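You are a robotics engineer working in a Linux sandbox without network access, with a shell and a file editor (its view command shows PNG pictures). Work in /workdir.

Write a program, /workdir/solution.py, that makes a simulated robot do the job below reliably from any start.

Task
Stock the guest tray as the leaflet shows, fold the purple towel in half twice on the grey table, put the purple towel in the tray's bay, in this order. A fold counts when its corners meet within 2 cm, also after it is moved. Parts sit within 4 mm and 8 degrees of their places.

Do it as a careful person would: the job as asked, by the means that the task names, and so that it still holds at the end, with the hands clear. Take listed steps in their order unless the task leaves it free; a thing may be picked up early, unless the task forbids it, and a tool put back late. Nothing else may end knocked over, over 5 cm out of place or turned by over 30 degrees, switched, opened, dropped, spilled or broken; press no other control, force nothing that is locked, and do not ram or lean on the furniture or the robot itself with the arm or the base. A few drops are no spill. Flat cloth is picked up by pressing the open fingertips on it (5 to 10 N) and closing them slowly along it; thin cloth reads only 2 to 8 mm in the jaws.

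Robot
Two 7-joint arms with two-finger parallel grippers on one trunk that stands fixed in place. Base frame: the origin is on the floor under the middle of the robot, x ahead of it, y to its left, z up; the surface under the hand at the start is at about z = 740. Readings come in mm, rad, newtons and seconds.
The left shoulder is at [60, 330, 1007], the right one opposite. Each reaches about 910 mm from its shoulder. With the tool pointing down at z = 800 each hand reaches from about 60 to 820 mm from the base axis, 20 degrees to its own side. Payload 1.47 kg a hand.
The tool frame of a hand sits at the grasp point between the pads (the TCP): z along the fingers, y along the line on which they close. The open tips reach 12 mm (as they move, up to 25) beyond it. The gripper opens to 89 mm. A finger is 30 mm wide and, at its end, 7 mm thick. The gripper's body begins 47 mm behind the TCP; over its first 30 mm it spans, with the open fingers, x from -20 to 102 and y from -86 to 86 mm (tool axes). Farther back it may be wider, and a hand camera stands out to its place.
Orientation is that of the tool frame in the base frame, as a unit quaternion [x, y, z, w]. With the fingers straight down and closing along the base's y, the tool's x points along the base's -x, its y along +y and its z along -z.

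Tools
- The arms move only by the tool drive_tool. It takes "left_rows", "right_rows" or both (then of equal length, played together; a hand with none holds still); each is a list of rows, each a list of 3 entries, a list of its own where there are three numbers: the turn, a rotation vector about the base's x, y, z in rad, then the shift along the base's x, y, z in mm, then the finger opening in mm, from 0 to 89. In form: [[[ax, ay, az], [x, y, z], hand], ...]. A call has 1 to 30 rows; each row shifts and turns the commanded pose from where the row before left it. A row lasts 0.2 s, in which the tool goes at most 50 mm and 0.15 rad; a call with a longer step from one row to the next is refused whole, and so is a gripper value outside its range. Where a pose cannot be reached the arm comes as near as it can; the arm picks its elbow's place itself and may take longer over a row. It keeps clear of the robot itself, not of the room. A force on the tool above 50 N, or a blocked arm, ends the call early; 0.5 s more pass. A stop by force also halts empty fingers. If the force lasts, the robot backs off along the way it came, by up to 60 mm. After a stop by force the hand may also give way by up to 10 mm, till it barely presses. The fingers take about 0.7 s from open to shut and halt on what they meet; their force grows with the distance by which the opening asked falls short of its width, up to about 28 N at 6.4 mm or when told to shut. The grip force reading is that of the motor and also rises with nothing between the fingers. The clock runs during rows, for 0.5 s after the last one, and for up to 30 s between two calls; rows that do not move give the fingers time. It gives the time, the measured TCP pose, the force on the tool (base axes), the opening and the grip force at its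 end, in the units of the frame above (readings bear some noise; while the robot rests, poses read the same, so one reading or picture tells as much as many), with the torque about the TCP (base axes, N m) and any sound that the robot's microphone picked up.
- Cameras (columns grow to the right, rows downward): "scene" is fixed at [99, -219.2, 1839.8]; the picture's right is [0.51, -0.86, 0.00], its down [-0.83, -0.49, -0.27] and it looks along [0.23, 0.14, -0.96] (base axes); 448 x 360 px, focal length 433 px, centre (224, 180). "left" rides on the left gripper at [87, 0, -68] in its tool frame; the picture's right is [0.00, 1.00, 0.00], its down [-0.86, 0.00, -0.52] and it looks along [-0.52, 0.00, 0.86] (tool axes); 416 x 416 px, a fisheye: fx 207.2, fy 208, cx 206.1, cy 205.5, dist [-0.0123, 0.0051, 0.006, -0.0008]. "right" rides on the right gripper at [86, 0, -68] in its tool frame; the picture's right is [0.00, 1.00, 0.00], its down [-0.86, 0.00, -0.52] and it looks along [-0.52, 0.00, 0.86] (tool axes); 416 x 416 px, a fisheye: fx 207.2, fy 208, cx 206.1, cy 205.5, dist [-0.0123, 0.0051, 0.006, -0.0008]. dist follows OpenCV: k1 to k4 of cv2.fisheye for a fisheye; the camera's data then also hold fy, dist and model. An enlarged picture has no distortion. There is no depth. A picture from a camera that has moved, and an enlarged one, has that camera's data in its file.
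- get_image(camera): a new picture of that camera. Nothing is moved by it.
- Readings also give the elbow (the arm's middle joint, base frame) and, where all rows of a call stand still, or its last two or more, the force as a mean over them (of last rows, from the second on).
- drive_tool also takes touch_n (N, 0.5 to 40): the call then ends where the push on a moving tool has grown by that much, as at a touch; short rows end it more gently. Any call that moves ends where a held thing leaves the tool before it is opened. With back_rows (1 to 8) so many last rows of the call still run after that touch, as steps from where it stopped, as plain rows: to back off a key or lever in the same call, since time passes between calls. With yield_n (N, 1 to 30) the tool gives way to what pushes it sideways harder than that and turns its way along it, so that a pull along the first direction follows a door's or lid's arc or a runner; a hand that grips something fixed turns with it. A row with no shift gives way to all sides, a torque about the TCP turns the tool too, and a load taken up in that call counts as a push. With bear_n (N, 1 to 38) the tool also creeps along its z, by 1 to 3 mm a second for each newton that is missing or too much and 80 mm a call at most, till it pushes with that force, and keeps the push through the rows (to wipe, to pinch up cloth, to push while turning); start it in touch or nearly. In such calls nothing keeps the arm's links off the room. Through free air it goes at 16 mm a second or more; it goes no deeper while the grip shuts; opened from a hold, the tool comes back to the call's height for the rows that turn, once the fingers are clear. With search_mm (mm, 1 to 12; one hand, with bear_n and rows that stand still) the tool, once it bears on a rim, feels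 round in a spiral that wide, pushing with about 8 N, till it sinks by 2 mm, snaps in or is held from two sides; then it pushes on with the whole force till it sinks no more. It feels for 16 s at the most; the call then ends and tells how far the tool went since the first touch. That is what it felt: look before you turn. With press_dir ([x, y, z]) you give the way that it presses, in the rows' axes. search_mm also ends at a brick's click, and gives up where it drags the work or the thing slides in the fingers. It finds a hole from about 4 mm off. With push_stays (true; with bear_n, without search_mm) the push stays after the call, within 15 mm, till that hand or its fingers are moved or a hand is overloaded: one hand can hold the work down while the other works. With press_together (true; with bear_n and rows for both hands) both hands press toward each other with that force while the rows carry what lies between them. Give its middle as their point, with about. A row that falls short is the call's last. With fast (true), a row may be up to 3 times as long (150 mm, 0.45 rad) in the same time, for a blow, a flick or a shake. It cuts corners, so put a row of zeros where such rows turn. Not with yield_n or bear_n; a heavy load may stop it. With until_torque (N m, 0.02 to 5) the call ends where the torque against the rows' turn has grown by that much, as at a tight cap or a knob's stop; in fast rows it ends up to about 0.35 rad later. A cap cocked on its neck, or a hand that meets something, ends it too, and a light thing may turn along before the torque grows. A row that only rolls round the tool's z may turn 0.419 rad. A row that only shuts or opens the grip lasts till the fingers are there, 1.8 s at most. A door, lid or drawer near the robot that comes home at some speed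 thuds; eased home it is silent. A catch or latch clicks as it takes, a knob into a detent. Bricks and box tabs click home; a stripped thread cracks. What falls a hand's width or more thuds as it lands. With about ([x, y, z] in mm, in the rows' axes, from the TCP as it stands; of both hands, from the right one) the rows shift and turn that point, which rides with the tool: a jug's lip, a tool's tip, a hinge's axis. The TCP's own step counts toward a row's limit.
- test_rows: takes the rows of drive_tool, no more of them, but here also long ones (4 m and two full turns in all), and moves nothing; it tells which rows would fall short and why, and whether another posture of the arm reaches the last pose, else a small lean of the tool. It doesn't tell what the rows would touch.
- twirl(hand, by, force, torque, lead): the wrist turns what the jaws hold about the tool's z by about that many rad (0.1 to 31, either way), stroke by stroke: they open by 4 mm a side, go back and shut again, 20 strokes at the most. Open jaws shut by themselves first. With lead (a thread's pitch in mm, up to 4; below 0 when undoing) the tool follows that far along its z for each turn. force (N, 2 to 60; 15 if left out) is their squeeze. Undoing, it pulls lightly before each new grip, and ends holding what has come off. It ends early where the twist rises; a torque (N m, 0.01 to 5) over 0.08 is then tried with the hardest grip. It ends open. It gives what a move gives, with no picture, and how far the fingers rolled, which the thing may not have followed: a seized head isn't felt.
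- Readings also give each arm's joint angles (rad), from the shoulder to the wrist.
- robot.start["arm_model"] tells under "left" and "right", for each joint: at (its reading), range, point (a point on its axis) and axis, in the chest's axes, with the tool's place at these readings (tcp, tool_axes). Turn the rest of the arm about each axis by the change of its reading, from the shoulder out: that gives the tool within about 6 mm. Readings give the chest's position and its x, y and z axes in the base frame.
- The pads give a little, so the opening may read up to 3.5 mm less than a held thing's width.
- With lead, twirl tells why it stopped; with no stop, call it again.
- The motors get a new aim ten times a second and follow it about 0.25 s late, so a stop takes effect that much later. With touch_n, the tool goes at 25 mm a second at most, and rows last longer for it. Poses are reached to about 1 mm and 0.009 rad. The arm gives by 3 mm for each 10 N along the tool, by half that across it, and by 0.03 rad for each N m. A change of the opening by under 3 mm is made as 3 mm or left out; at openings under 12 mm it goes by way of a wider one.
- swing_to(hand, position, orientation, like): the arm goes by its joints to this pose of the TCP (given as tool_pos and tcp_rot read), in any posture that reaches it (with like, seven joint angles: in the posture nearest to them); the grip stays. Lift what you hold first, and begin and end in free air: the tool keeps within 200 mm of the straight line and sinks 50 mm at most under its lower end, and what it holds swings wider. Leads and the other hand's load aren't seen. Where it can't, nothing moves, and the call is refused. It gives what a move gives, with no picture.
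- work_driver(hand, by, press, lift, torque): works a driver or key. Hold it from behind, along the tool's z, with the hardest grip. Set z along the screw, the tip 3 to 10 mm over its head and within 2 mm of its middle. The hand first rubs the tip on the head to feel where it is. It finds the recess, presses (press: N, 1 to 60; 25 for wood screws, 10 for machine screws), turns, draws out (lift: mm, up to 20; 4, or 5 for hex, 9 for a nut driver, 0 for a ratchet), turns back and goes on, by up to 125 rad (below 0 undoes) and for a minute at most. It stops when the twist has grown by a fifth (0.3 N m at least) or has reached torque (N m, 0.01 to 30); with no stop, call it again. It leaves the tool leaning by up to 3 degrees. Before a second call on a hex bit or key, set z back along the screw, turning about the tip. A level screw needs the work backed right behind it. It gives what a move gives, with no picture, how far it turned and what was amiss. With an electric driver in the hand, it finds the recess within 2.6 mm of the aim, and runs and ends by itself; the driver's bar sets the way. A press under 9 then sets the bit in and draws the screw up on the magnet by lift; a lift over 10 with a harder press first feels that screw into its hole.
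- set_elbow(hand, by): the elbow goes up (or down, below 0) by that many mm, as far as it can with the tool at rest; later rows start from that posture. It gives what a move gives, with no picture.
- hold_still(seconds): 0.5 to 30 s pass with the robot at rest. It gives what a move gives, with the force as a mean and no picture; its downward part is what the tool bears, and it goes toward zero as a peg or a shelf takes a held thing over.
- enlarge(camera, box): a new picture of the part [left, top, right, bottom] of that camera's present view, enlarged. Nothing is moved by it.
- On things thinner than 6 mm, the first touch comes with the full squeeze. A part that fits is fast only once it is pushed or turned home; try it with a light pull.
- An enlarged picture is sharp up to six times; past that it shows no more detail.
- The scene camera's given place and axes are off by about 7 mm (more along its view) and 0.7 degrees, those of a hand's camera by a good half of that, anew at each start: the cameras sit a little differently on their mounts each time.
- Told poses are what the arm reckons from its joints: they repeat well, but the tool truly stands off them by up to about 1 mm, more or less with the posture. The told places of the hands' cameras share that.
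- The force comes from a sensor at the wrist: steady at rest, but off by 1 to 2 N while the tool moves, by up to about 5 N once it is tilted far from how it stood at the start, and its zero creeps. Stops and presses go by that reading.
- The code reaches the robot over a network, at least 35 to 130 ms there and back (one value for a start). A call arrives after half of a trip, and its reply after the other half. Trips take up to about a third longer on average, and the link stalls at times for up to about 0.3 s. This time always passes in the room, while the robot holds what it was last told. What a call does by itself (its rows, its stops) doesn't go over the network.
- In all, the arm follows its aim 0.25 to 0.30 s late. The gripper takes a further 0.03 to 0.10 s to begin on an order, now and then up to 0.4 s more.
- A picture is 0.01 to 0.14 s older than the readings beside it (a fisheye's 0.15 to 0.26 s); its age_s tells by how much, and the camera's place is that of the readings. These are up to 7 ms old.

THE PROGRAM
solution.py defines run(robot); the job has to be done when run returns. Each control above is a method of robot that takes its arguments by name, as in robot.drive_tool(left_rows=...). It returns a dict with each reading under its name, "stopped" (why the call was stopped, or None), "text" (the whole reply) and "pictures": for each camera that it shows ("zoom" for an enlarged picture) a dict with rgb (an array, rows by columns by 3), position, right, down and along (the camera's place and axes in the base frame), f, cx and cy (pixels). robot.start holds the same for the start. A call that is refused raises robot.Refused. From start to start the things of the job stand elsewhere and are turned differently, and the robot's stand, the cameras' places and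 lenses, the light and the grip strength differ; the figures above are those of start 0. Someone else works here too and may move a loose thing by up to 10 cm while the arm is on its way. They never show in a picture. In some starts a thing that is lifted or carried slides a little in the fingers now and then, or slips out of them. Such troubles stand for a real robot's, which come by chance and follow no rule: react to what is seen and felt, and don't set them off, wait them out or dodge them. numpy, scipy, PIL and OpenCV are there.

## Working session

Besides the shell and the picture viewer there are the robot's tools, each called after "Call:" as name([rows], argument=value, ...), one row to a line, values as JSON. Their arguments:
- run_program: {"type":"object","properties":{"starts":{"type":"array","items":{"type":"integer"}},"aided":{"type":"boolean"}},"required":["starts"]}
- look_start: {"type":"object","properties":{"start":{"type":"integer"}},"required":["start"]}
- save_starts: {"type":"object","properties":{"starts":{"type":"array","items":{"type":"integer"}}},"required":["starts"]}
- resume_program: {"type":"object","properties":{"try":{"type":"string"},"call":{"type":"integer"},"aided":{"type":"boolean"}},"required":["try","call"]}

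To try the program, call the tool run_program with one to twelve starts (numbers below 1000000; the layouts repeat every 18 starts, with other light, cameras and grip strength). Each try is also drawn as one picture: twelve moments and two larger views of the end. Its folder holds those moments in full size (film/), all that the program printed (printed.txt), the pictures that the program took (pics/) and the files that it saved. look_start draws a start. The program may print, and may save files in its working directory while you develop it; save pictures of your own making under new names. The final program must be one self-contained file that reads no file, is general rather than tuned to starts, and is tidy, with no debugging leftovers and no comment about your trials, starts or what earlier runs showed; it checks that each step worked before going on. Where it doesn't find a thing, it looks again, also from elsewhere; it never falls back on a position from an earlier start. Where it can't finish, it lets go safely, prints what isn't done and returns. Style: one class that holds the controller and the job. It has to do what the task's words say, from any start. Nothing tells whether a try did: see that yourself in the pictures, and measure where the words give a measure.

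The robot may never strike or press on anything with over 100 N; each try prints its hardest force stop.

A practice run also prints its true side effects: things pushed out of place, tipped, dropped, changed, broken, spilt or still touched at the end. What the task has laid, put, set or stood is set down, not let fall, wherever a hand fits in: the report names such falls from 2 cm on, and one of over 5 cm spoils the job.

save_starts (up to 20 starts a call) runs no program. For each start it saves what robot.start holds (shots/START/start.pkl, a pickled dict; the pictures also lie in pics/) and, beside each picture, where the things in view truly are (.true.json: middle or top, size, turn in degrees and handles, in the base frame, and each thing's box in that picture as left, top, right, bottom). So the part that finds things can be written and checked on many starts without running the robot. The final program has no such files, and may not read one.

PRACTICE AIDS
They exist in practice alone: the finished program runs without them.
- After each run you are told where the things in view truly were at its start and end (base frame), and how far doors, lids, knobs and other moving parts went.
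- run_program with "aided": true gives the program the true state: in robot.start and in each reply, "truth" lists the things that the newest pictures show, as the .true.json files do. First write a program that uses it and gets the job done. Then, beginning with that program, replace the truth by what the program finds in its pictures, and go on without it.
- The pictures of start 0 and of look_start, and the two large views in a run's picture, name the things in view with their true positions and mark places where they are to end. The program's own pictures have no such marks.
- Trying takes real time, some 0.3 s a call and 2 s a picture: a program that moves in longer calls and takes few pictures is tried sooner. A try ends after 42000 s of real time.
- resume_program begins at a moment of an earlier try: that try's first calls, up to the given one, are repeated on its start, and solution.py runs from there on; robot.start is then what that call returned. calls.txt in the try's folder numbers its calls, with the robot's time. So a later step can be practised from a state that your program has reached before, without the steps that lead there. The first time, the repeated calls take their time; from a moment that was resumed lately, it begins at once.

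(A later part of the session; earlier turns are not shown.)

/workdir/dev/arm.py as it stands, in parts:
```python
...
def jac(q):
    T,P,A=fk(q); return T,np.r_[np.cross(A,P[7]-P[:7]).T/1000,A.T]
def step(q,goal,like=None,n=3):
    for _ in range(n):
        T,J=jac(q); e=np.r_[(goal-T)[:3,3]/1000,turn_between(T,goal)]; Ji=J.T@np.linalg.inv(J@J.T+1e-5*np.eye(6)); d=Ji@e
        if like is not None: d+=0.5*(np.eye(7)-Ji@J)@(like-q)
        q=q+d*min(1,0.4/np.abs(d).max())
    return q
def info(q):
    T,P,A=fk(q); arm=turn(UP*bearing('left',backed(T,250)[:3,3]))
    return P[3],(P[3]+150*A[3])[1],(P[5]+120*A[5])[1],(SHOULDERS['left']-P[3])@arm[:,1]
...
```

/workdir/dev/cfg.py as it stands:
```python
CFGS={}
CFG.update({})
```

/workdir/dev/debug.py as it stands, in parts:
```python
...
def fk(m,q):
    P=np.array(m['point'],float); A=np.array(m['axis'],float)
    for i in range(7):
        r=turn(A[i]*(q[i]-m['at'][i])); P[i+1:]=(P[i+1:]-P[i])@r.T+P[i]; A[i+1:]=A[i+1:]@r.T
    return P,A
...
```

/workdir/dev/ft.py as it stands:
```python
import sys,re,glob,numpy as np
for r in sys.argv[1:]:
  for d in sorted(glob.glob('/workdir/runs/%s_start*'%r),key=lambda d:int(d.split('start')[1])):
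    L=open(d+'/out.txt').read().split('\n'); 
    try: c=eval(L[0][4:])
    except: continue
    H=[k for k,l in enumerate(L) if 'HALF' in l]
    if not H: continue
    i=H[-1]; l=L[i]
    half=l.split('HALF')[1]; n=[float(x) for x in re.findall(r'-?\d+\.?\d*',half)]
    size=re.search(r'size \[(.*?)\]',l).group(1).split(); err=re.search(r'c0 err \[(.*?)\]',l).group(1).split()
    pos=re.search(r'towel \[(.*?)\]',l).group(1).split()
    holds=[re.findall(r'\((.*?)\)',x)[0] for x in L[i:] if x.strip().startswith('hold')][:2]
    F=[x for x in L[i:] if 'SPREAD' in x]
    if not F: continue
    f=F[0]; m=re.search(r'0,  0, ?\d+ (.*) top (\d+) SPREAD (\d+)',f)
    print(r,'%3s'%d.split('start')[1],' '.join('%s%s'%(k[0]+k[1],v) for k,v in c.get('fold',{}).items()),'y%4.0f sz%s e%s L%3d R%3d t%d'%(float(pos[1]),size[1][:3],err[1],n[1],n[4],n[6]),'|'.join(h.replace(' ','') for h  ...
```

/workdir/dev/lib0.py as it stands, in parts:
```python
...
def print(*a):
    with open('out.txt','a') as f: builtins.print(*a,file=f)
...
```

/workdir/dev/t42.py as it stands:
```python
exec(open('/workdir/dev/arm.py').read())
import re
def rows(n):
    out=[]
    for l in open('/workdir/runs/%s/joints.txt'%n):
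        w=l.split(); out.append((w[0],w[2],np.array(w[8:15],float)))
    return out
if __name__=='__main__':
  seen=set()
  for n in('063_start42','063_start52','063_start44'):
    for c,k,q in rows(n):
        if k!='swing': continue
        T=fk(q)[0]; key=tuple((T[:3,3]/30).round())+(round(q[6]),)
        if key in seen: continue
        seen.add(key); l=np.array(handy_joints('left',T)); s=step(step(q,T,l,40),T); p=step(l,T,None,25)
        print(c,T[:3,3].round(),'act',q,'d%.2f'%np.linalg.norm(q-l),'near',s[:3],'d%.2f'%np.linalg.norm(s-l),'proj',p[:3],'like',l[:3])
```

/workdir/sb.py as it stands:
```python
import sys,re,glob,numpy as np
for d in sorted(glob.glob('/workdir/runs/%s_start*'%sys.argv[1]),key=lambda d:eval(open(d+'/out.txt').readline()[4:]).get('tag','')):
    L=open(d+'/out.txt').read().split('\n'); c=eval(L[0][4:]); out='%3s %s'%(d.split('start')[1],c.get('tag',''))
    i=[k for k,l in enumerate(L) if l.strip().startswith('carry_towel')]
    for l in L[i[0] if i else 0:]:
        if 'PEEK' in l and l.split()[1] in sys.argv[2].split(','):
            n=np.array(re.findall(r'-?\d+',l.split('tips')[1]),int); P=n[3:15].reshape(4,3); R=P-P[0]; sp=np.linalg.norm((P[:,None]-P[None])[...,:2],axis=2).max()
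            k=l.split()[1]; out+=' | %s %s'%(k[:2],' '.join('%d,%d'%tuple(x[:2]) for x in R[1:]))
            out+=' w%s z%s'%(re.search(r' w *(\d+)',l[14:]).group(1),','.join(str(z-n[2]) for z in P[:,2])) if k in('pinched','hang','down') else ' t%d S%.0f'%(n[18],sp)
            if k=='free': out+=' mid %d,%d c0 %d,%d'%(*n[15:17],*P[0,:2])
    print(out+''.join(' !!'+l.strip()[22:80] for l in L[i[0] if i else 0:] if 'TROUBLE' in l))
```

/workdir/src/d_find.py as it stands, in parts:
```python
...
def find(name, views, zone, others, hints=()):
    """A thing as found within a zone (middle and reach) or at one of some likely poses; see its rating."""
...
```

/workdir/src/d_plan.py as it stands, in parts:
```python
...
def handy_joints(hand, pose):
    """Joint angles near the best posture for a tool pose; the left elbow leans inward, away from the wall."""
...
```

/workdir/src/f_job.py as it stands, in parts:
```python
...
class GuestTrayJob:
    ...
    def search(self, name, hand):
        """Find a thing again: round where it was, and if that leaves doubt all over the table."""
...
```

```bash
cd /workdir; sed -n 74,126p runs/063_start41/out.txt | cut -c1-150; echo; grep -B14 -A12 "passed its limit" runs/063_start52/out.txt | cut -c1-170 | head -50
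```

```text
stock rack [t144 c86 cpu36]
   plan rack right direct cost 0.3 w44/16 lean/swivel [0.  1.3 0.  0. ]
 pick  [t144 c87 cpu38]
    pic22 rack [352.6 226.7 753.5] yaw 136 r0.69 err [ 0.6 -0.3  0.5] tilt 0/0 yaw -0.3
     touch False [ 0.5 -0.7  0.1] [-0.3  4.5  4.7] F [0.2, 0.1, 0.2]
    grip 34 -> 44.0 26N [353.1 226.  775. ] F [0.3, 0.0, 0.7]
 put True [t158 c93 cpu39]
      stop: stopped in row 8 (right hand): the held thing left the tool; the comma
  !! TROUBLE RuntimeError('stopped in row 8 (right hand): the held thing left the tool; the commanded pose is now the measured one')
 let_go right [t160 c95 cpu39]
 search rack right [t161 c96 cpu39]
  swing left [t172 c103 cpu40]
  swing left [t182 c109 cpu40]
  swing left [t189 c115 cpu40]
  swing left [t197 c121 cpu40]
  swing left [t206 c127 cpu40]
  swing left [t213 c133 cpu41]
    pic37 rack [350.1  99.2 749.7] yaw -179 r0.33 err [  4.1   4.2 -13.3] tilt 19/50 yaw -88.4
 swing left [t228 c139 cpu49]
   plan yellow right [450. -15. 785.] cost 18.4 w28/16 lean/swivel [1.  0.6 0.6 0.8]
 pick  [t231 c142 cpu49]
    pic38 yellow [366.1  97.9 758. ] yaw 180 r0.59 err [ 0.1 -1.1 -0. ] tilt 90/89 yaw 0.0
     touch False [ 0.4  0.2 -0.1] [-5.8 -3.  -1.5] F [-2.2, -2.6, 5.0]
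    grip 18 -> 22.4 16N [372.2  55.6 778.5] F [-2.5, -2.7, 5.9]
  !! TROUBLE RuntimeError('the yellow is not between the fingers')
 let_go right [t243 c147 cpu50]
      stop: stopped in row 3 (right hand): the force on the tool changed by as muc
     touch True [-0.4  0.6 10.4] [ 1.8  2.  -0.8] F [-2.4, -2.4, 6.7]
    grip 34 -> 34.0 0N [371.8  56.1 777.5] F [-2.2, -2.5, 5.4]
 search yellow right [t247 c150 cpu50]
    pic41 yellow [374.7 108.7 758. ] yaw -15 r0.71 err [ 0.7 -0.3  0. ] tilt 90/85 yaw 0.0
   plan rack right direct cost 5.9 w44/16 lean/swivel [ 0.1 -1.   0.2  0. ]
 pick  [t258 c157 cpu53]
  !! TROUBLE RuntimeError('the rack is gone')
 let_go right [t265 c159 cpu53]
 search rack right [t266 c160 cpu53]
    pic45 rack [328.7 109.3 747.4] yaw 86 r0.63 err [ 0.7 -0.7 -0.6] tilt 10/10 yaw 0.3
   plan rack right direct cost 6.5 w70/10 lean/swivel [ 0.2 -1.1  0.  -1.5]
 pick  [t275 c167 cpu56]
    pic46 rack [328.7 109.5 748.8] yaw 86 r0.75 err [ 0.7 -0.5  0.8] tilt 11/10 yaw 0.4
     touch False [-0.6  0.4 -0.8] [-1.5  3.2 -2.9] F [0.1, -0.4, 0.3]
    grip 60 -> 70.0 27N [325.1 110.3 764.2] F [0.2, -0.5, 0.4]
 put True [t290 c173 cpu56]
    pic47 rack [ 395.6 -310.7  798.9] yaw 6 r0.46 err [ 0.6 -0.7  0.9] tilt 0/1 yaw -0.5
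    pic48 tray [ 490.9 -387.   740. ] yaw -174 r0.82 err [ 0.9 -1. ] tilt 0/0 yaw -0.3
    hold change [ 0.6 -0.6 -0. ] [-0.2 -0.6  0. ]
     servo False [-0.5 -0.3  0.1] [ 4.8  2.2 -3.6] F [0.4, 0.2, -0.1]
     touch False [ 0.6  0.1 -0.2] [-3.7  1.8  4.9] F [0.3, 0.2, 0.1]
    grip 75 -> 75.2 0N [ 395.2 -309.6  797.5] F [0.2, 0.3, 0.1]
    grip 89 -> 88.8 0N [ 395.7 -309.5  857.6] F [0.1, 0.2, 0.0]
    pic50 tray [ 490.3 -387.   740. ] yaw -174 r0.81 err [ 0.3 -1. ] tilt 0/0 yaw -0.3
    pic50 rack [ 395.6 -310.6  768.6] yaw 6 r0.74 err [ 0.6 -0.6  1.6] tilt 1/0 yaw -0.3
    misfit [0.9 2.1 1. ] True

     servo False [ 0.4  0.1 -0.2] [0.2 3.1 1.8] F [-0.3, 0.0, -0.1]
      stop: stopped in row 17 (right hand): the force on the tool changed by as mu
     touch True [0.7 0.2 2.4] [ 0.2  3.1 -0.2] F [-0.4, 0.2, 0.9]
    grip 36 -> 35.7 0N [ 305.3 -318.3  817.8] F [-0.4, 0.0, 0.7]
    grip 89 -> 88.8 0N [ 306.1 -318.   878. ] F [-0.5, 0.0, 0.2]
    pic38 tray [ 411.7 -401.1  740. ] yaw 116 r0.85 err [-0.3  0.9] tilt 0/0 yaw 0.2
    pic38 yellow [ 303.2 -317.8  787.4] yaw -59 r0.59 err [ 0.2  0.2 -0.6] tilt 3/0 yaw 0.0
    misfit [1.4 0.7 3.3] True
stock pink [t263 c160 cpu50]
   plan pink right direct cost 0.0 w28/16 lean/swivel [0.  0.8 0.  0.9]
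 pick  [t263 c161 cpu52]
    pic39 pink [340.6 199.4 790. ] yaw -0 r0.56 err [-1.4  0.4  0. ] tilt 0/0 yaw 0.0
     touch False [ 0.4 -0.2 -0.2] [1.2 1.6 2. ] F [-0.2, 0.2, 0.6]
    grip 18 -> 27.9 23N [341.  199.2 818.1] F [-0.3, -0.1, 1.2]
      stop: stopped in row 3 (right hand): the force on the tool passed its limit 
  !! TROUBLE RuntimeError('stopped in row 3 (right hand): the force on the tool passed its limit at 50 N (the readings are from after the stop); the commanded pose is now
 let_go right [t277 c167 cpu52]
      stop: stopped in row 1 (right hand): the force on the tool changed by as muc
     touch True [ 0.1  0.4 71.6] [ 4.8 -3.6 -0. ] F [-0.4, -0.4, 3.5]
    grip 33 -> 32.8 0N [341.1 200.3 835.8] F [-0.3, 0.1, 0.5]
 search pink right [t280 c170 cpu52]
  swing left [t287 c172 cpu52]
  swing left [t291 c176 cpu52]
  swing left [t295 c180 cpu52]
    pic42 pink [341. 199. 789.] yaw 5 r0.67 err [-1.  0. -1.] tilt 0/0 yaw 0.0
 swing left [t305 c184 cpu57]
   plan pink right direct cost 0.0 w28/16 lean/swivel [0.  0.8 0.  0.8]
 pick  [t309 c187 cpu57]
```

```bash
cd /workdir; cat > dev/t44.py <<'E'
exec(open('/workdir/dev/t42.py').read().split("if __name__")[0])
seen=set(); R=[]
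for n in('063_start42','063_start52','063_start44','063_start37'):
    for c,k,q in rows(n):
        if k!='swing': continue
        T=fk(q)[0]; key=tuple((T[:3,3]/30).round())+(round(q[6]),)
        if key in seen: continue
        seen.add(key); l=np.array(handy_joints('left',T)); Q={0:q}
        for sg in(1,-1):
            x=q
            for i in range(1,25):
                nv=np.linalg.svd(jac(x)[1])[2][-1]; nv*=sg*np.sign(info(x+.01*nv)[3]-info(x)[3]); x=step(x+.04*nv,T,n=1); Q[sg*i]=x
        K=sorted(Q); D=np.array([Q[k]-l for k in K])
        R.append([K[np.argmin(v)] for v in(np.abs(D).sum(1),(D**2).sum(1),np.abs(D).max(1))]); print(c,R[-1],q-l)
print(np.mean(R,0),np.std(R,0))
E
python3 dev/t44.py | tail -32; grep -A3 "^ *16[4-7] " runs/063_start52/calls.txt | head
```

```text
c52 [14, 9, 2] [ 0.14  0.38 -0.23  0.27 -0.32 -0.16 -0.29]
c62 [6, 4, 0] [ 0.17  0.07 -0.41 -0.24 -0.33  0.29 -0.41]
c85 [10, 5, -5] [ 0.17  0.2  -0.26  0.21 -0.18 -0.13 -0.42]
c140 [12, 5, -2] [ 0.28 -0.07 -0.36  0.11 -0.21  0.   -0.44]
c149 [-4, 1, -2] [ 0.03  0.26 -0.21  0.27 -0.26  0.15 -0.35]
c220 [11, 6, 1] [-0.07  0.35 -0.06  0.31 -0.25 -0.12 -0.32]
c229 [9, 4, -3] [ 0.1   0.25 -0.23  0.26 -0.19 -0.12 -0.39]
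c289 [6, 0, -5] [ 0.03  0.23 -0.21  0.28 -0.14 -0.04 -0.4 ]
c295 [8, 2, -4] [ 0.05  0.25 -0.19  0.28 -0.17 -0.11 -0.39]
c300 [7, 1, -5] [ 0.09  0.21 -0.25  0.25 -0.15 -0.06 -0.42]
c306 [9, 4, 1] [-0.19  0.31 -0.04  0.29 -0.2   0.03 -0.29]
c319 [12, 8, -1] [ 0.24  0.24 -0.34  0.19 -0.24 -0.11 -0.38]
c348 [17, 13, 4] [ 0.36  0.31 -0.43  0.2  -0.33 -0.15 -0.3 ]
c43 [12, 8, -2] [ 0.26  0.16 -0.32  0.08 -0.25 -0.1  -0.39]
c52 [9, 5, 0] [-0.08  0.33 -0.07  0.31 -0.24 -0.08 -0.32]
c62 [6, 3, 0] [ 0.17  0.01 -0.42 -0.27 -0.36  0.35 -0.42]
c112 [11, 8, -1] [ 0.25  0.2  -0.36  0.14 -0.24 -0.05 -0.39]
c116 [12, 8, 0] [ 0.26  0.2  -0.37  0.14 -0.25 -0.06 -0.38]
c120 [9, 5, -3] [ 0.19  0.16 -0.32  0.14 -0.19 -0.03 -0.43]
c148 [11, 4, 0] [ 0.17 -0.01 -0.16  0.27 -0.26 -0.23 -0.26]
c157 [11, 7, -1] [ 0.21  0.26 -0.33  0.2  -0.24 -0.07 -0.37]
c161 [12, 7, -1] [ 0.21  0.27 -0.34  0.21 -0.25 -0.07 -0.36]
c165 [10, 6, -2] [ 0.19  0.24 -0.32  0.2  -0.22 -0.06 -0.38]
c203 [12, 4, 1] [ 0.19  0.   -0.17  0.28 -0.3  -0.2  -0.24]
c212 [0, 2, -7] [-0.32  0.35 -0.01  0.29  0.02  0.22 -0.52]
c317 [2, -2, -6] [-0.02  0.23 -0.21  0.28 -0.1   0.02 -0.4 ]
c323 [4, 0, -5] [-0.04  0.24 -0.16  0.31 -0.12 -0.04 -0.39]
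c328 [1, -2, -6] [ 0.02  0.22 -0.22  0.28 -0.12 -0.01 -0.41]
c334 [5, 2, 0] [-0.28  0.18 -0.05  0.06 -0.11  0.16 -0.29]
c347 [13, 9, 2] [ 0.15  0.37 -0.25  0.26 -0.31 -0.14 -0.3 ]
c364 [14, 9, 0] [ 0.25  0.29 -0.34  0.22 -0.28 -0.13 -0.34]
[ 9.63  5.51 -1.07] [5.22 4.61 3.02]
164 272.0 s drive_tool
165 274.8 s drive_tool
166 276.1 s drive_tool
167 277.3 s drive_tool
168 278.2 s drive_tool
169 279.4 s drive_tool
170 280.4 s drive_tool
```

```bash
cd /workdir; grep -B9 -A9 "not between" runs/063_start46/out.txt | grep -v swing | cut -c1-150; echo =====; grep -B16 -A22 "no room" runs/063_start48/out.txt | grep -v swing| cut -c1-170; echo =====; grep -B10 -A14 "not show" runs/063_start50/out.txt | grep -v swing | cut -c1-150
```

```text
    pic20 dish [ 521.6 -374.6  768.3] yaw 74 r0.80 err [-0.4  0.4  0.3] tilt 0/0 yaw 0.4
    misfit [0.5 0.3 0.4] True
stock rack [t140 c81 cpu39]
   plan rack left [510.  135.  744.5] cost 10.0 w44/16 lean/swivel [ 0.4 -1.2  0.2 -1.2]
 pick  [t146 c83 cpu40]
    pic21 rack [436.4 260.2 750. ] yaw 98 r0.76 err [-0.6  0.2  0. ] tilt 17/17 yaw 0.0
     touch False [ 0.3 -0.4 -0.4] [-2.5  0.4 -3.5] F [0.1, 0.0, -0.1]
    grip 34 -> 34.0 0N [442.5 273.8 774.4] F [0.2, 0.0, -0.2]
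  !! TROUBLE RuntimeError('the rack is not between the fingers')
 let_go left [t157 c90 cpu40]
 search rack left [t158 c91 cpu40]
    pic24 rack [496.3 215.6 744.5] yaw 96 r0.61 err [0.3 1.6 0.5] tilt 0/0 yaw 0.1
   plan rack right direct cost 3.2 w44/16 lean/swivel [0.2 0.8 0.2 1.4]
 pick  [t179 c107 cpu44]
=====
     touch True [ 0.3 -1.   6.7] [-1.3 -0.2  2.8] F [0.0, -0.6, 1.4]
    grip 52 -> 52.6 0N [404.7  14.2 770.9] F [0.2, 0.1, -0.1]
    grip 89 -> 88.9 0N [404.7  14.3 831.1] F [-0.1, 0.1, -0.1]
    pic23 rack [405.2  14.3 750.3] yaw 15 r0.73 err [0.2 1.3 0.3] tilt 0/0 yaw -0.3
    misfit [506.7  16.2  80.6] False
   plan rack right direct cost 0.1 w44/16 lean/swivel [ 0.  -0.5  0.  -1. ]
 pick  [t192 c111 cpu44]
    pic24 rack [405.7  13.3 750.9] yaw 15 r0.72 err [0.7 0.3 0.9] tilt 0/0 yaw -0.3
     touch False [0.1 0.  0.8] [ 4.1  1.2 -5.1] F [-0.1, 0.1, -0.3]
    grip 34 -> 43.9 26N [405.9  13.2 773. ] F [0.0, 0.3, -0.1]
 put True [t204 c117 cpu44]
    pic25 rack [ 333.3 -496.7  805. ] yaw -84 r0.46 err [  1.3 -11.7  11. ] tilt 5/0 yaw -0.3
    pic26 tray [ 409.7 -392.   740. ] yaw -85 r0.73 err [ 0.7 -1. ] tilt 0/0 yaw 0.3
    hold change [10.5 -0.1 -6.6] [-0.   5.4 -0.2]
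 put False [t209 c121 cpu45]
  !! TROUBLE RuntimeError('no room to set the rack down')
 let_go right [t209 c121 cpu45]
      stop: stopped in row 9 (right hand): the force on the tool changed by as muc
     touch True [ 0.8 -0.5 34.3] [0. 0. 0.] F [-0.2, 0.7, 0.1]
    grip 56 -> 56.5 0N [ 332.9 -486.8  801.2] F [0.1, 0.6, -0.2]
 search rack right [t214 c124 cpu45]
    pic30 tray [ 409.4 -391.8  740. ] yaw -85 r0.74 err [ 0.4 -0.8] tilt 0/0 yaw 0.1
    pic30 rack [ 332.7 -485.7  767.1] yaw -84 r0.54 err [0.7 0.3 0.1] tilt 1/0 yaw 0.2
stock soap [t224 c131 cpu46]
   plan soap right direct cost 3.0 w40/16 lean/swivel [ 0.  -0.9  0.  -1. ]
 pick  [t224 c132 cpu49]
    pic31 soap [278.8 142.5 762. ] yaw 11 r0.74 err [-0.2  0.5  0. ] tilt 0/0 yaw -0.2
     touch False [ 0.  -0.5 -0.7] [ 2.6 -5.8 -5. ] F [0.5, 0.6, -0.4]
    grip 30 -> 40.0 26N [270.5 140.1 782.5] F [0.3, 0.1, -0.3]
 put True [t240 c138 cpu49]
      stop: stopped in row 1 (right hand): the held thing left the tool; the comma
  !! TROUBLE RuntimeError('stopped in row 1 (right hand): the held thing left the tool; the commanded pose is now the measured one')
 let_go right [t241 c140 cpu49]
 search soap right [t242 c141 cpu49]
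    pic34 soap [279.3 141.5 760.8] yaw 10 r0.51 err [ 0.3 -0.5 -1.2] tilt 1/0 yaw -1.1
   plan soap right direct cost 3.6 w40/10 lean/swivel [ 0.   2.2  0.  -1. ]
 pick  [t252 c148 cpu52]
    pic35 soap [280.2 142.  762. ] yaw 11 r0.72 err [ 1.2 -0.   0. ] tilt 0/0 yaw -0.3
=====
    pic51 tray [ 428.5 -344.3  740. ] yaw -104 r0.64 err [-0.5 -0.3] tilt 0/0 yaw 0.1
    pic51 green [ 475.7 -412.2  788.2] yaw -73 r0.67 err [-0.3 -2.2  0.2] tilt 4/0 yaw 0.0
    misfit [2.7 0.1 3.8] True
stock mug [t379 c232 cpu65]
   plan mug right direct cost 0.0 w57/16 lean/swivel [0.  0.  0.  0.1]
 pick  [t379 c233 cpu68]
    pic52 mug [394.7 199.1 790. ] yaw -2 r0.68 err [-0.3 -0.9  0. ] tilt 0/0 yaw 0.0
     touch False [ 0.3 -0.1 -1.5] [-0.7 -2.7  0. ] F [-0.2, -0.3, 0.1]
    grip 47 -> 55.6 25N [395.1 199.1 825.6] F [0.0, -0.2, 0.1]
 put True [t394 c239 cpu68]
  !! TROUBLE RuntimeError('the mug does not show in the hand')
 let_go right [t400 c242 cpu69]
      stop: stopped in row 13 (right hand): the force on the tool changed by as mu
     touch True [ 0.9 -0.4 56.5] [-0.2 -2.  -0. ] F [-0.2, -0.2, 0.4]
    grip 68 -> 67.2 0N [ 403.5 -428.3  823.5] F [-0.1, -0.3, 0.1]
 search mug right [t405 c245 cpu69]
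    pic57 tray [ 429. -344.  740.] yaw -104 r0.69 err [-0. -0.] tilt 0/0 yaw 0.2
    pic57 mug [ 402.4 -428.2  787.8] yaw -102 r0.66 err [-1.6 -0.2 -0.2] tilt 2/0 yaw 0.0
inspect  [t417 c252 cpu71]
    pic63 tray [ 429.2 -343.9  740. ] yaw -104 r0.70 err [0.2 0.1] tilt 0/0 yaw -0.0
    inspect soap r0.67 [1.8 0.  1.1]
    inspect yellow r0.70 [0.9 0.3 1.4]
    inspect pink r0.58 [0.6 0.8 1.9]
    inspect green r0.62 [1.4 0.  0.4]
    inspect mug r0.69 [1.7 0.4 1. ]
```

```bash
cd /workdir; python3 dev/ft.py 063; python3 sb.py 063 before,free 2>&1 | tail -30; python3 dev/mf.py 063 | tail -30; grep -c "touch True" runs/063*/out.txt | tr '\n' ' '
```

```text
063  37  y-101 sz249 e3.9 L  4 R 12 t18 9.5,19.3,772|7.5,16.1,794 >   2,  4, 8   6,  9,12   7, -4,27 S 14
063  39  y  -5 sz252 e7.8 L  8 R 14 t18 7.9,23.2,772|7.3,22.0,793 >   5,  8, 7   2, 12,13   6,  2,27 S 13
063  42  y-152 sz249 e3.6 L  5 R 13 t18 8.1,25.0,771|7.3,23.1,793 >   2,  5, 7   4, 10,12   7, -2,27 S 13
063  43  y  -7 sz250 e5.2 L  5 R 14 t17 9.3,19.5,772|7.7,16.4,794 >   4,  5, 7   8, 11,13  10, -1,26 S 14
063  44  y  -8 sz250 e3.4 L  4 R 10 t16 12.0,26.4,771|11.2,23.9,794 >   0,  3, 9   4,  8,14   4, -6,27 S 15
063  45  y -23 sz253 e4.1 L  4 R  9 t16 7.9,27.6,773|7.3,23.7,793 >   2,  4, 8   3,  9,16   2, -5,27 S 15
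063  46  y -32 sz249 e2.5 L  2 R 10 t20 8.4,27.4,773|8.0,28.0,793 >   0,  1, 9   3, 19, 9   0,  3,27 S 19
063  48  y -47 sz251 e6.1 L  7 R 13 t17 8.3,27.9,772|7.2,23.7,793 >   3,  7, 7   4, 12,13   8,  0,27 S 13
063  49  y   3 sz250 e6.2 L  7 R 10 t16 12.4,20.6,771|11.5,19.0,793 >   5,  5, 7   8, 14,15   6,  0,26 S 17
063  50  y -27 sz250 e4.9 L  5 R 15 t20 8.8,24.2,772|7.2,20.4,793 >   2,  5, 7   5, 10,12   7, -3,27 S 14
063  52  y -36 sz249 e4.6 L  5 R 11 t17 9.2,28.1,773|9.2,27.4,794 >   0,  5, 8   6, 15,12   5,  1,27 S 17
 45  | be 4,4 4,9 3,-7 t33 S16 | fr 1,7 -1,9 -8,-7 t32 S17 mid -7,-4 c0 -76,55
 43  | be 4,5 9,12 9,-1 t32 S15 | fr -2,9 5,12 0,1 t31 S13 mid -7,-1 c0 -78,55
 49  | be 5,7 8,15 7,1 t37 S17 | fr 7,9 5,13 -3,-1 t34 S16 mid -9,-7 c0 -79,50
 50  | be 4,5 7,10 7,-4 t33 S14 | fr -5,9 -5,10 -6,-4 t31 S14 mid -5,2 c0 -78,53
 37  | be 3,4 7,9 7,-5 t35 S14 | fr -3,8 0,11 -4,-4 t32 S16 mid -7,-1 c0 -79,55
 46  | be 1,2 5,20 1,3 t36 S21 | fr 0,3 3,18 -6,3 t34 S18 mid -7,-6 c0 -80,44
 39  | be 6,8 3,13 6,2 t38 S13 | fr 3,11 3,14 -1,3 t30 S14 mid -10,-5 c0 -80,53
 48  | be 4,7 5,11 8,-1 t35 S12 | fr 2,9 4,12 -5,-2 t31 S17 mid -8,-7 c0 -75,54
 41  !!r('stopped (left hand): the held thing left the tool; the  !!r('stopped in row 1 (left hand): the held thing left the t !!r('stopped in row 8 (right hand): the held thing left the  !!r('the yellow is not between the fingers') !!r('the rack is gone') !!r('stopped in row 2 (left hand): the arm was blocked; the  !!r('stopped in row 1 (left hand): the arm was blocked (fore !!r('stopped in row 1 (left hand): the arm was blocked (fore !!r('stopped in row 1 (left hand): the arm was blocked (fore !!r('stopped in row 2 (left hand): the arm was blocked (fore !!r('stopped in row 3 (left hand): the arm was blocked; the  !!r('stopped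 in row 2 (left hand): the arm was blocked (fore !!r('stopped in row 1 (left hand): the arm was blocked (fore !!r('stopped in row 1 (left hand): the arm was blocked (fore !!r('stopped in row 12 (left hand): the arm was blocked (for !!r('stopped in row 4 (left hand): the arm was blocked (fore !!r('the soap is not in its place: stopped in row 4 (left ha
 44  | be 1,3 6,8 5,-7 t32 S15 | fr -4,8 -1,9 -5,-4 t29 S14 mid -7,4 c0 -81,56
 42  | be 3,5 5,10 7,-4 t34 S14 | fr -7,9 -5,11 -9,-4 t35 S16 mid -6,-2 c0 -75,51
 52  | be 1,4 6,15 6,1 t35 S16 | fr 1,10 4,18 -2,2 t34 S18 mid -11,-6 c0 -81,50
runs/063_start37/out.txt:8 runs/063_start39/out.txt:8 runs/063_start41/out.txt:3 runs/063_start42/out.txt:8 runs/063_start43/out.txt:11 runs/063_start44/out.txt:10 runs/063_start45/out.txt:14 runs/063_start46/out.txt:6 runs/063_start48/out.txt:12 runs/063_start49/out.txt:10 runs/063_start50/out.txt:12 runs/063_start52/out.txt:10 Traceback (most recent call last):
  File "/workdir/dev/mf.py", line 6, in <module>
    f=open(d+'/views.pkl','rb'); T=None
FileNotFoundError: [Errno 2] No such file or directory: '/workdir/runs/063_start37/views.pkl'
```

```bash
cd /workdir; cat > dev/t45.py <<'E'
import re,glob,collections,numpy as np
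R=collections.defaultdict(list)
for f in sorted(glob.glob('/workdir/runs/0[56]*/out.txt')):
    L=open(f).read().split('\n')
    for i,l in enumerate(L):
        if 'hold change' in l:
            x=[x for x in L[max(0,i-8):i] if re.search(r'pic\d+ (dish|rack|soap|mug|yellow|pink|green) ',x)]
            if not x: continue
            x=x[-1]; n=x.split()[1]; r=float(re.search(r' r(\d\.\d+)',x).group(1)); R[n].append(r)
            ch=[np.array(v.split(),float) for v in re.findall(r'\[(.*?)\]',l)]
            if np.abs(ch[0]).max()>3.5 or np.abs(ch[1][:2]).max()>6 or r<.38: print(f[14:26],n,r,ch[0],ch[1],x[x.find('err'):])
for n,v in R.items(): print(n,len(v),np.percentile(v,[0,5,25,50,100]).round(2))
E
python3 dev/t45.py; cat dev/mf.py
```

```text
056_start1/o dish 0.73 [-0.9 -0.6  5.5] [-0.1  0.7 -0.1] err [0.5 1.3 0.1] tilt 0/0 yaw -0.0
056_start1/o rack 0.48 [ 0.  -0.3  4.4] [-0.2  1.8 -0.2] err [ 0.3 -0.4 -0.4] tilt 2/8 yaw 0.1
056_start10/ dish 0.77 [-0.8 -0.9  5.5] [-0.   2.2  0. ] err [-0.4  1.1  0.5] tilt 2/3 yaw -0.2
056_start10/ soap 0.72 [2.3 0.1 5.9] [ 0.  -1.8  0.1] err [ 1.2 -0.8  0.6] tilt 2/1 yaw 0.2
056_start13/ rack 0.35 [-1.6  0.   2.4] [-0.   2.7  0.1] err [-0.9  0.4 -0.6] tilt 3/3 yaw -0.4
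056_start4/o rack 0.55 [-3.8  0.1  3.6] [ 0.6 -2.7  0.4] err [-0.6 -0.8 -0.5] tilt 3/2 yaw -0.2
056_start4/o soap 0.51 [1.2 1.1 7.3] [ 0.1  0.1 -0. ] err [ 1.5 -1.2  0.5] tilt 0/0 yaw -0.3
056_start4/o yellow 0.61 [-0.2  0.2 14. ] [ 0.4  3.  -0. ] err [-0.1 -1.9  0.3] tilt 3/1 yaw 0.0
056_start7/o rack 0.36 [-0.6  0.5  0.7] [ 0.3 -0.8 -0.2] err [-0.8  0.3 -0.6] tilt 1/0 yaw 0.4
061_start11/ soap 0.37 [ 0.6 -0.5 -0.3] [ 0.1 -0.5  0. ] err [ 1.3 -0.  -0.1] tilt 1/0 yaw -0.3
061_start15/ rack 0.59 [-3.7  0.5  4.4] [ 0.4  0.4 -1.1] err [ 0.  -0.1 -0.1] tilt 1/1 yaw 0.0
061_start3/o green 0.62 [-0.   0.6  8.6] [-0.4  0.5 -0.1] err [ 0.1 -0.4 -0.5] tilt 1/1 yaw 0.0
061_start4/o soap 0.51 [-0.1  0.3  5.1] [ 0.   0.3 -0.2] err [ 0.3 -1.4 -0. ] tilt 0/2 yaw -0.0
061_start4/o yellow 0.62 [-1.8  0.4  4.8] [-0.1  2.  -0. ] err [-1.7 -1.2 -0.2] tilt 2/1 yaw 0.0
061_start7/o rack 0.39 [-3.7 -0.   3.1] [-0.2 -1.7  0.1] err [-3.2  0.8 -2.8] tilt 2/1 yaw -0.6
061_start7/o green 0.65 [-2.8  0.3  3.6] [0.1 1.5 0.1] err [-0.9  0.4 -1. ] tilt 1/0 yaw 0.0
063_start37/ dish 0.74 [-0.3  0.2  5.3] [ 0.1 -0.   0. ] err [ 0.2 -0.   0.8] tilt 0/0 yaw -0.2
063_start45/ yellow 0.56 [-2.1 -0.7  3.6] [ 0.1  1.9 -0.1] err [-0.4  0.5 -0.7] tilt 2/0 yaw 0.0
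063_start46/ soap 0.69 [ 0.3 -0.3  6. ] [ 0.1 -1.7  0.2] err [-0.3  1.4 -1.6] tilt 2/0 yaw -0.5
063_start48/ rack 0.46 [10.5 -0.1 -6.6] [-0.   5.4 -0.2] err [  1.3 -11.7  11. ] tilt 5/0 yaw -0.3
063_start48/ yellow 0.7 [-1.2  0.4  3.7] [ 0.1  1.3 -0.1] err [ 1.3  1.2 -1. ] tilt 89/87 yaw 0.0
063_start52/ dish 0.77 [0.8 0.1 5.5] [-0.1 -0.6 -0. ] err [-0.9  0.7 -0.3] tilt 1/1 yaw 0.1
dish 71 [0.56 0.57 0.63 0.69 0.8 ]
rack 70 [0.35 0.39 0.49 0.58 0.7 ]
soap 47 [0.37 0.48 0.54 0.66 0.73]
yellow 46 [0.55 0.59 0.63 0.66 0.76]
pink 36 [0.46 0.54 0.59 0.62 0.71]
green 41 [0.44 0.46 0.58 0.62 0.77]
mug 32 [0.45 0.49 0.65 0.68 0.74]
import sys,re,glob,pickle,numpy as np
exec(''.join(open(f).read() for f in sorted(glob.glob('/workdir/src/[a-b]_*.py'))))
NAMES={'dish':'white soap dish','rack':'bamboo soap rack','soap':'orange guest soap','mug':'blue tooth mug','green':'green guest bottle','pink':'pink guest bottle','yellow':'yellow guest bottle','tray':'bamboo guest tray'}
for run in sys.argv[1:]:
  for d in sorted(glob.glob('/workdir/runs/%s_start*'%run),key=lambda d:int(d.split('start')[1])):
    f=open(d+'/views.pkl','rb'); T=None
    try:
        while 1: T=pickle.load(f)['truth'] or T
    except EOFError: pass
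    L=open(d+'/out.txt').read().split('\n'); seen={}
    for i,l in enumerate(L):
        if l.strip().startswith('misfit'):
            v=[float(x) for x in re.findall(r'[\d.]+',l)]
            if v[0]<15: seen.setdefault(L[i-1].split()[1],[]).append('%.1f'%v[0])
    out='%s %3s'%(run,d.split('start')[1])
    if T and NAMES['tray'] in T:
        t=T[NAMES['tray']]; P=frame([*t['centre'][:2],740],turn(UP*np.radians(t['yaw'])))
    for n in('dish','rack','soap','mug'):
        out+=' | %s %-8s'%(n,','.join(seen.get(n,[])))
        if T and NAMES[n] in T: e=inward(P,T[NAMES[n]]['centre'])-SEATS[n]; out+=' true %4.1f %4.1f %4.1f %2.0fdeg'%(*e,(T[NAMES[n]]['yaw']-t['yaw']+90)%180-90 if n!='mug' else 0)
    print(out+' | '+' '.join(','.join(seen.get(n,[])) for n in BOTTLES))
```

```bash
cd /workdir; ls; wc -l src/*; cat build.sh; cat dev/ed.py; cat mk.py
```

```text
__pycache__
b1.py
b2.py
b3.py
build.sh
cv.sh
dev
exp1.py
last.sh
last1.sh
lg.sh
mk.py
mont.py
pics
runs
sb.py
shots
show.sh
sm.py
solution.py
src
src_v1
src_v10
src_v11
src_v12
src_v2
src_v3
src_v4
src_v5
src_v6
src_v7
src_v8
src_v9
start0
v
vw.sh
x1.py
  140 src/a_geometry.py
   67 src/b_models.py
  197 src/c_vision.py
  292 src/d_find.py
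  254 src/d_plan.py
   80 src/e_cloth.py
  654 src/f_job.py
 1684 total
#!/bin/bash
# build.sh [extra files]: joins the sources (and dev extras) into solution.py
cd /workdir; cat src/[a-f]_*.py "$@" > solution.py; python3 -m py_compile solution.py && wc -l solution.py
def sub(f,a,b):
    s=open(f).read(); assert s.count(a)==1,(f,a,s.count(a)); open(f,'w').write(s.replace(a,b))
def between(f,a,b,new):
    s=open(f).read(); i=s.index(a); j=s.index(b,i); open(f,'w').write(s[:i]+new+s[j:])
A,B,C,D,P,E,F=['/workdir/src/'+n+'.py' for n in 'a_geometry b_models c_vision d_find d_plan e_cloth f_job'.split()]
import pickle,subprocess
def mk(cfgs={},default={},extra=[]):
    D={}
    for n,c in cfgs.items():
        p=pickle.load(open('/workdir/shots/%d/start.pkl'%n,'rb'))['pictures']['scene']['position']; k=round(float(p[0]+p[1]),1); assert k not in D; D[k]=c
    open('/workdir/dev/cfg.py','w').write('CFGS=%r\nCFG.update(%r)\n'%(D,default))
    subprocess.run(['/workdir/build.sh','dev/debug.py',*extra,'dev/cfg.py']); print(list(cfgs))

def res(run,before,steps,**cfg):
    """dev build that goes on from the last call before a traced step of an earlier try"""
    import re,base64
    L=open('/workdir/runs/%s/out.txt'%run).read().split('\n'); i=[k for k,l in enumerate(L) if l.strip().startswith(before)][0]
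    call=int(re.search(r' c(\d+) ',L[i]).group(1)); n=[int(re.search(r'pic(\d+)',l).group(1)) for l in L[:i] if re.search(r'pic\d',l)][-1]
    f=open('/workdir/runs/%s/views.pkl'%run,'rb'); D=[pickle.load(f) for _ in range(n+2)]
    S=dict(things=D[-1]['things'],brink=230 if D[-1]['things']['leaflet'][0,3]<640 else 280,**{d['hand']:(d['correction'],d['grey']) for d in D})
    cfg=dict(cfg,steps=steps,towel=1,state=base64.b64encode(pickle.dumps(S,2)).decode())
    open('/workdir/dev/cfg.py','w').write('CFGS={}\nCFG.update(%r)\n'%cfg)
    subprocess.run(['/workdir/build.sh','dev/debug.py','dev/cfg.py'],stdout=subprocess.DEVNULL); print('call',call)

def xp(run,call,code,**cfg):
    """dev build that runs some code from a call of an earlier try on"""
    import base64,textwrap
    n=sum(1 for l in open('/workdir/runs/%s/calls.txt'%run) if l.split()[0].isdigit() and int(l.split()[0])<=call and l.split()[-1] in('get_image','enlarge'))
    f=open('/workdir/runs/%s/views.pkl'%run,'rb'); D=[pickle.load(f) for _ in range(n)]
    S=dict(things=D[-1]['things'],brink=230 if D[-1]['things']['leaflet'][0,3]<640 else 280,**{d['hand']:(d['correction'],d['grey']) for d in D})
    cfg=dict(cfg,steps=['xp'],towel=1,watch=1,state=base64.b64encode(pickle.dumps(S,2)).decode())
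    open('/workdir/dev/cfg.py','w').write('CFGS={}\nCFG.update(%r)\ndef xp(s):\n    s.openings={h:(0.0 if s.width(h)<22 else s.width(h)) for h in HANDS}; T=s.things["towel"]; ahead,left=T.pose[:3,0],T.pose[:3,1]; h="right"\n%s\nDebug.xp=xp\n'%(cfg,textwrap.indent(textwrap.dedent(code),'    ')))
    subprocess.run(['/workdir/build.sh','dev/debug.py','dev/xb.py','dev/cfg.py'],stdout=subprocess.DEVNULL)
```

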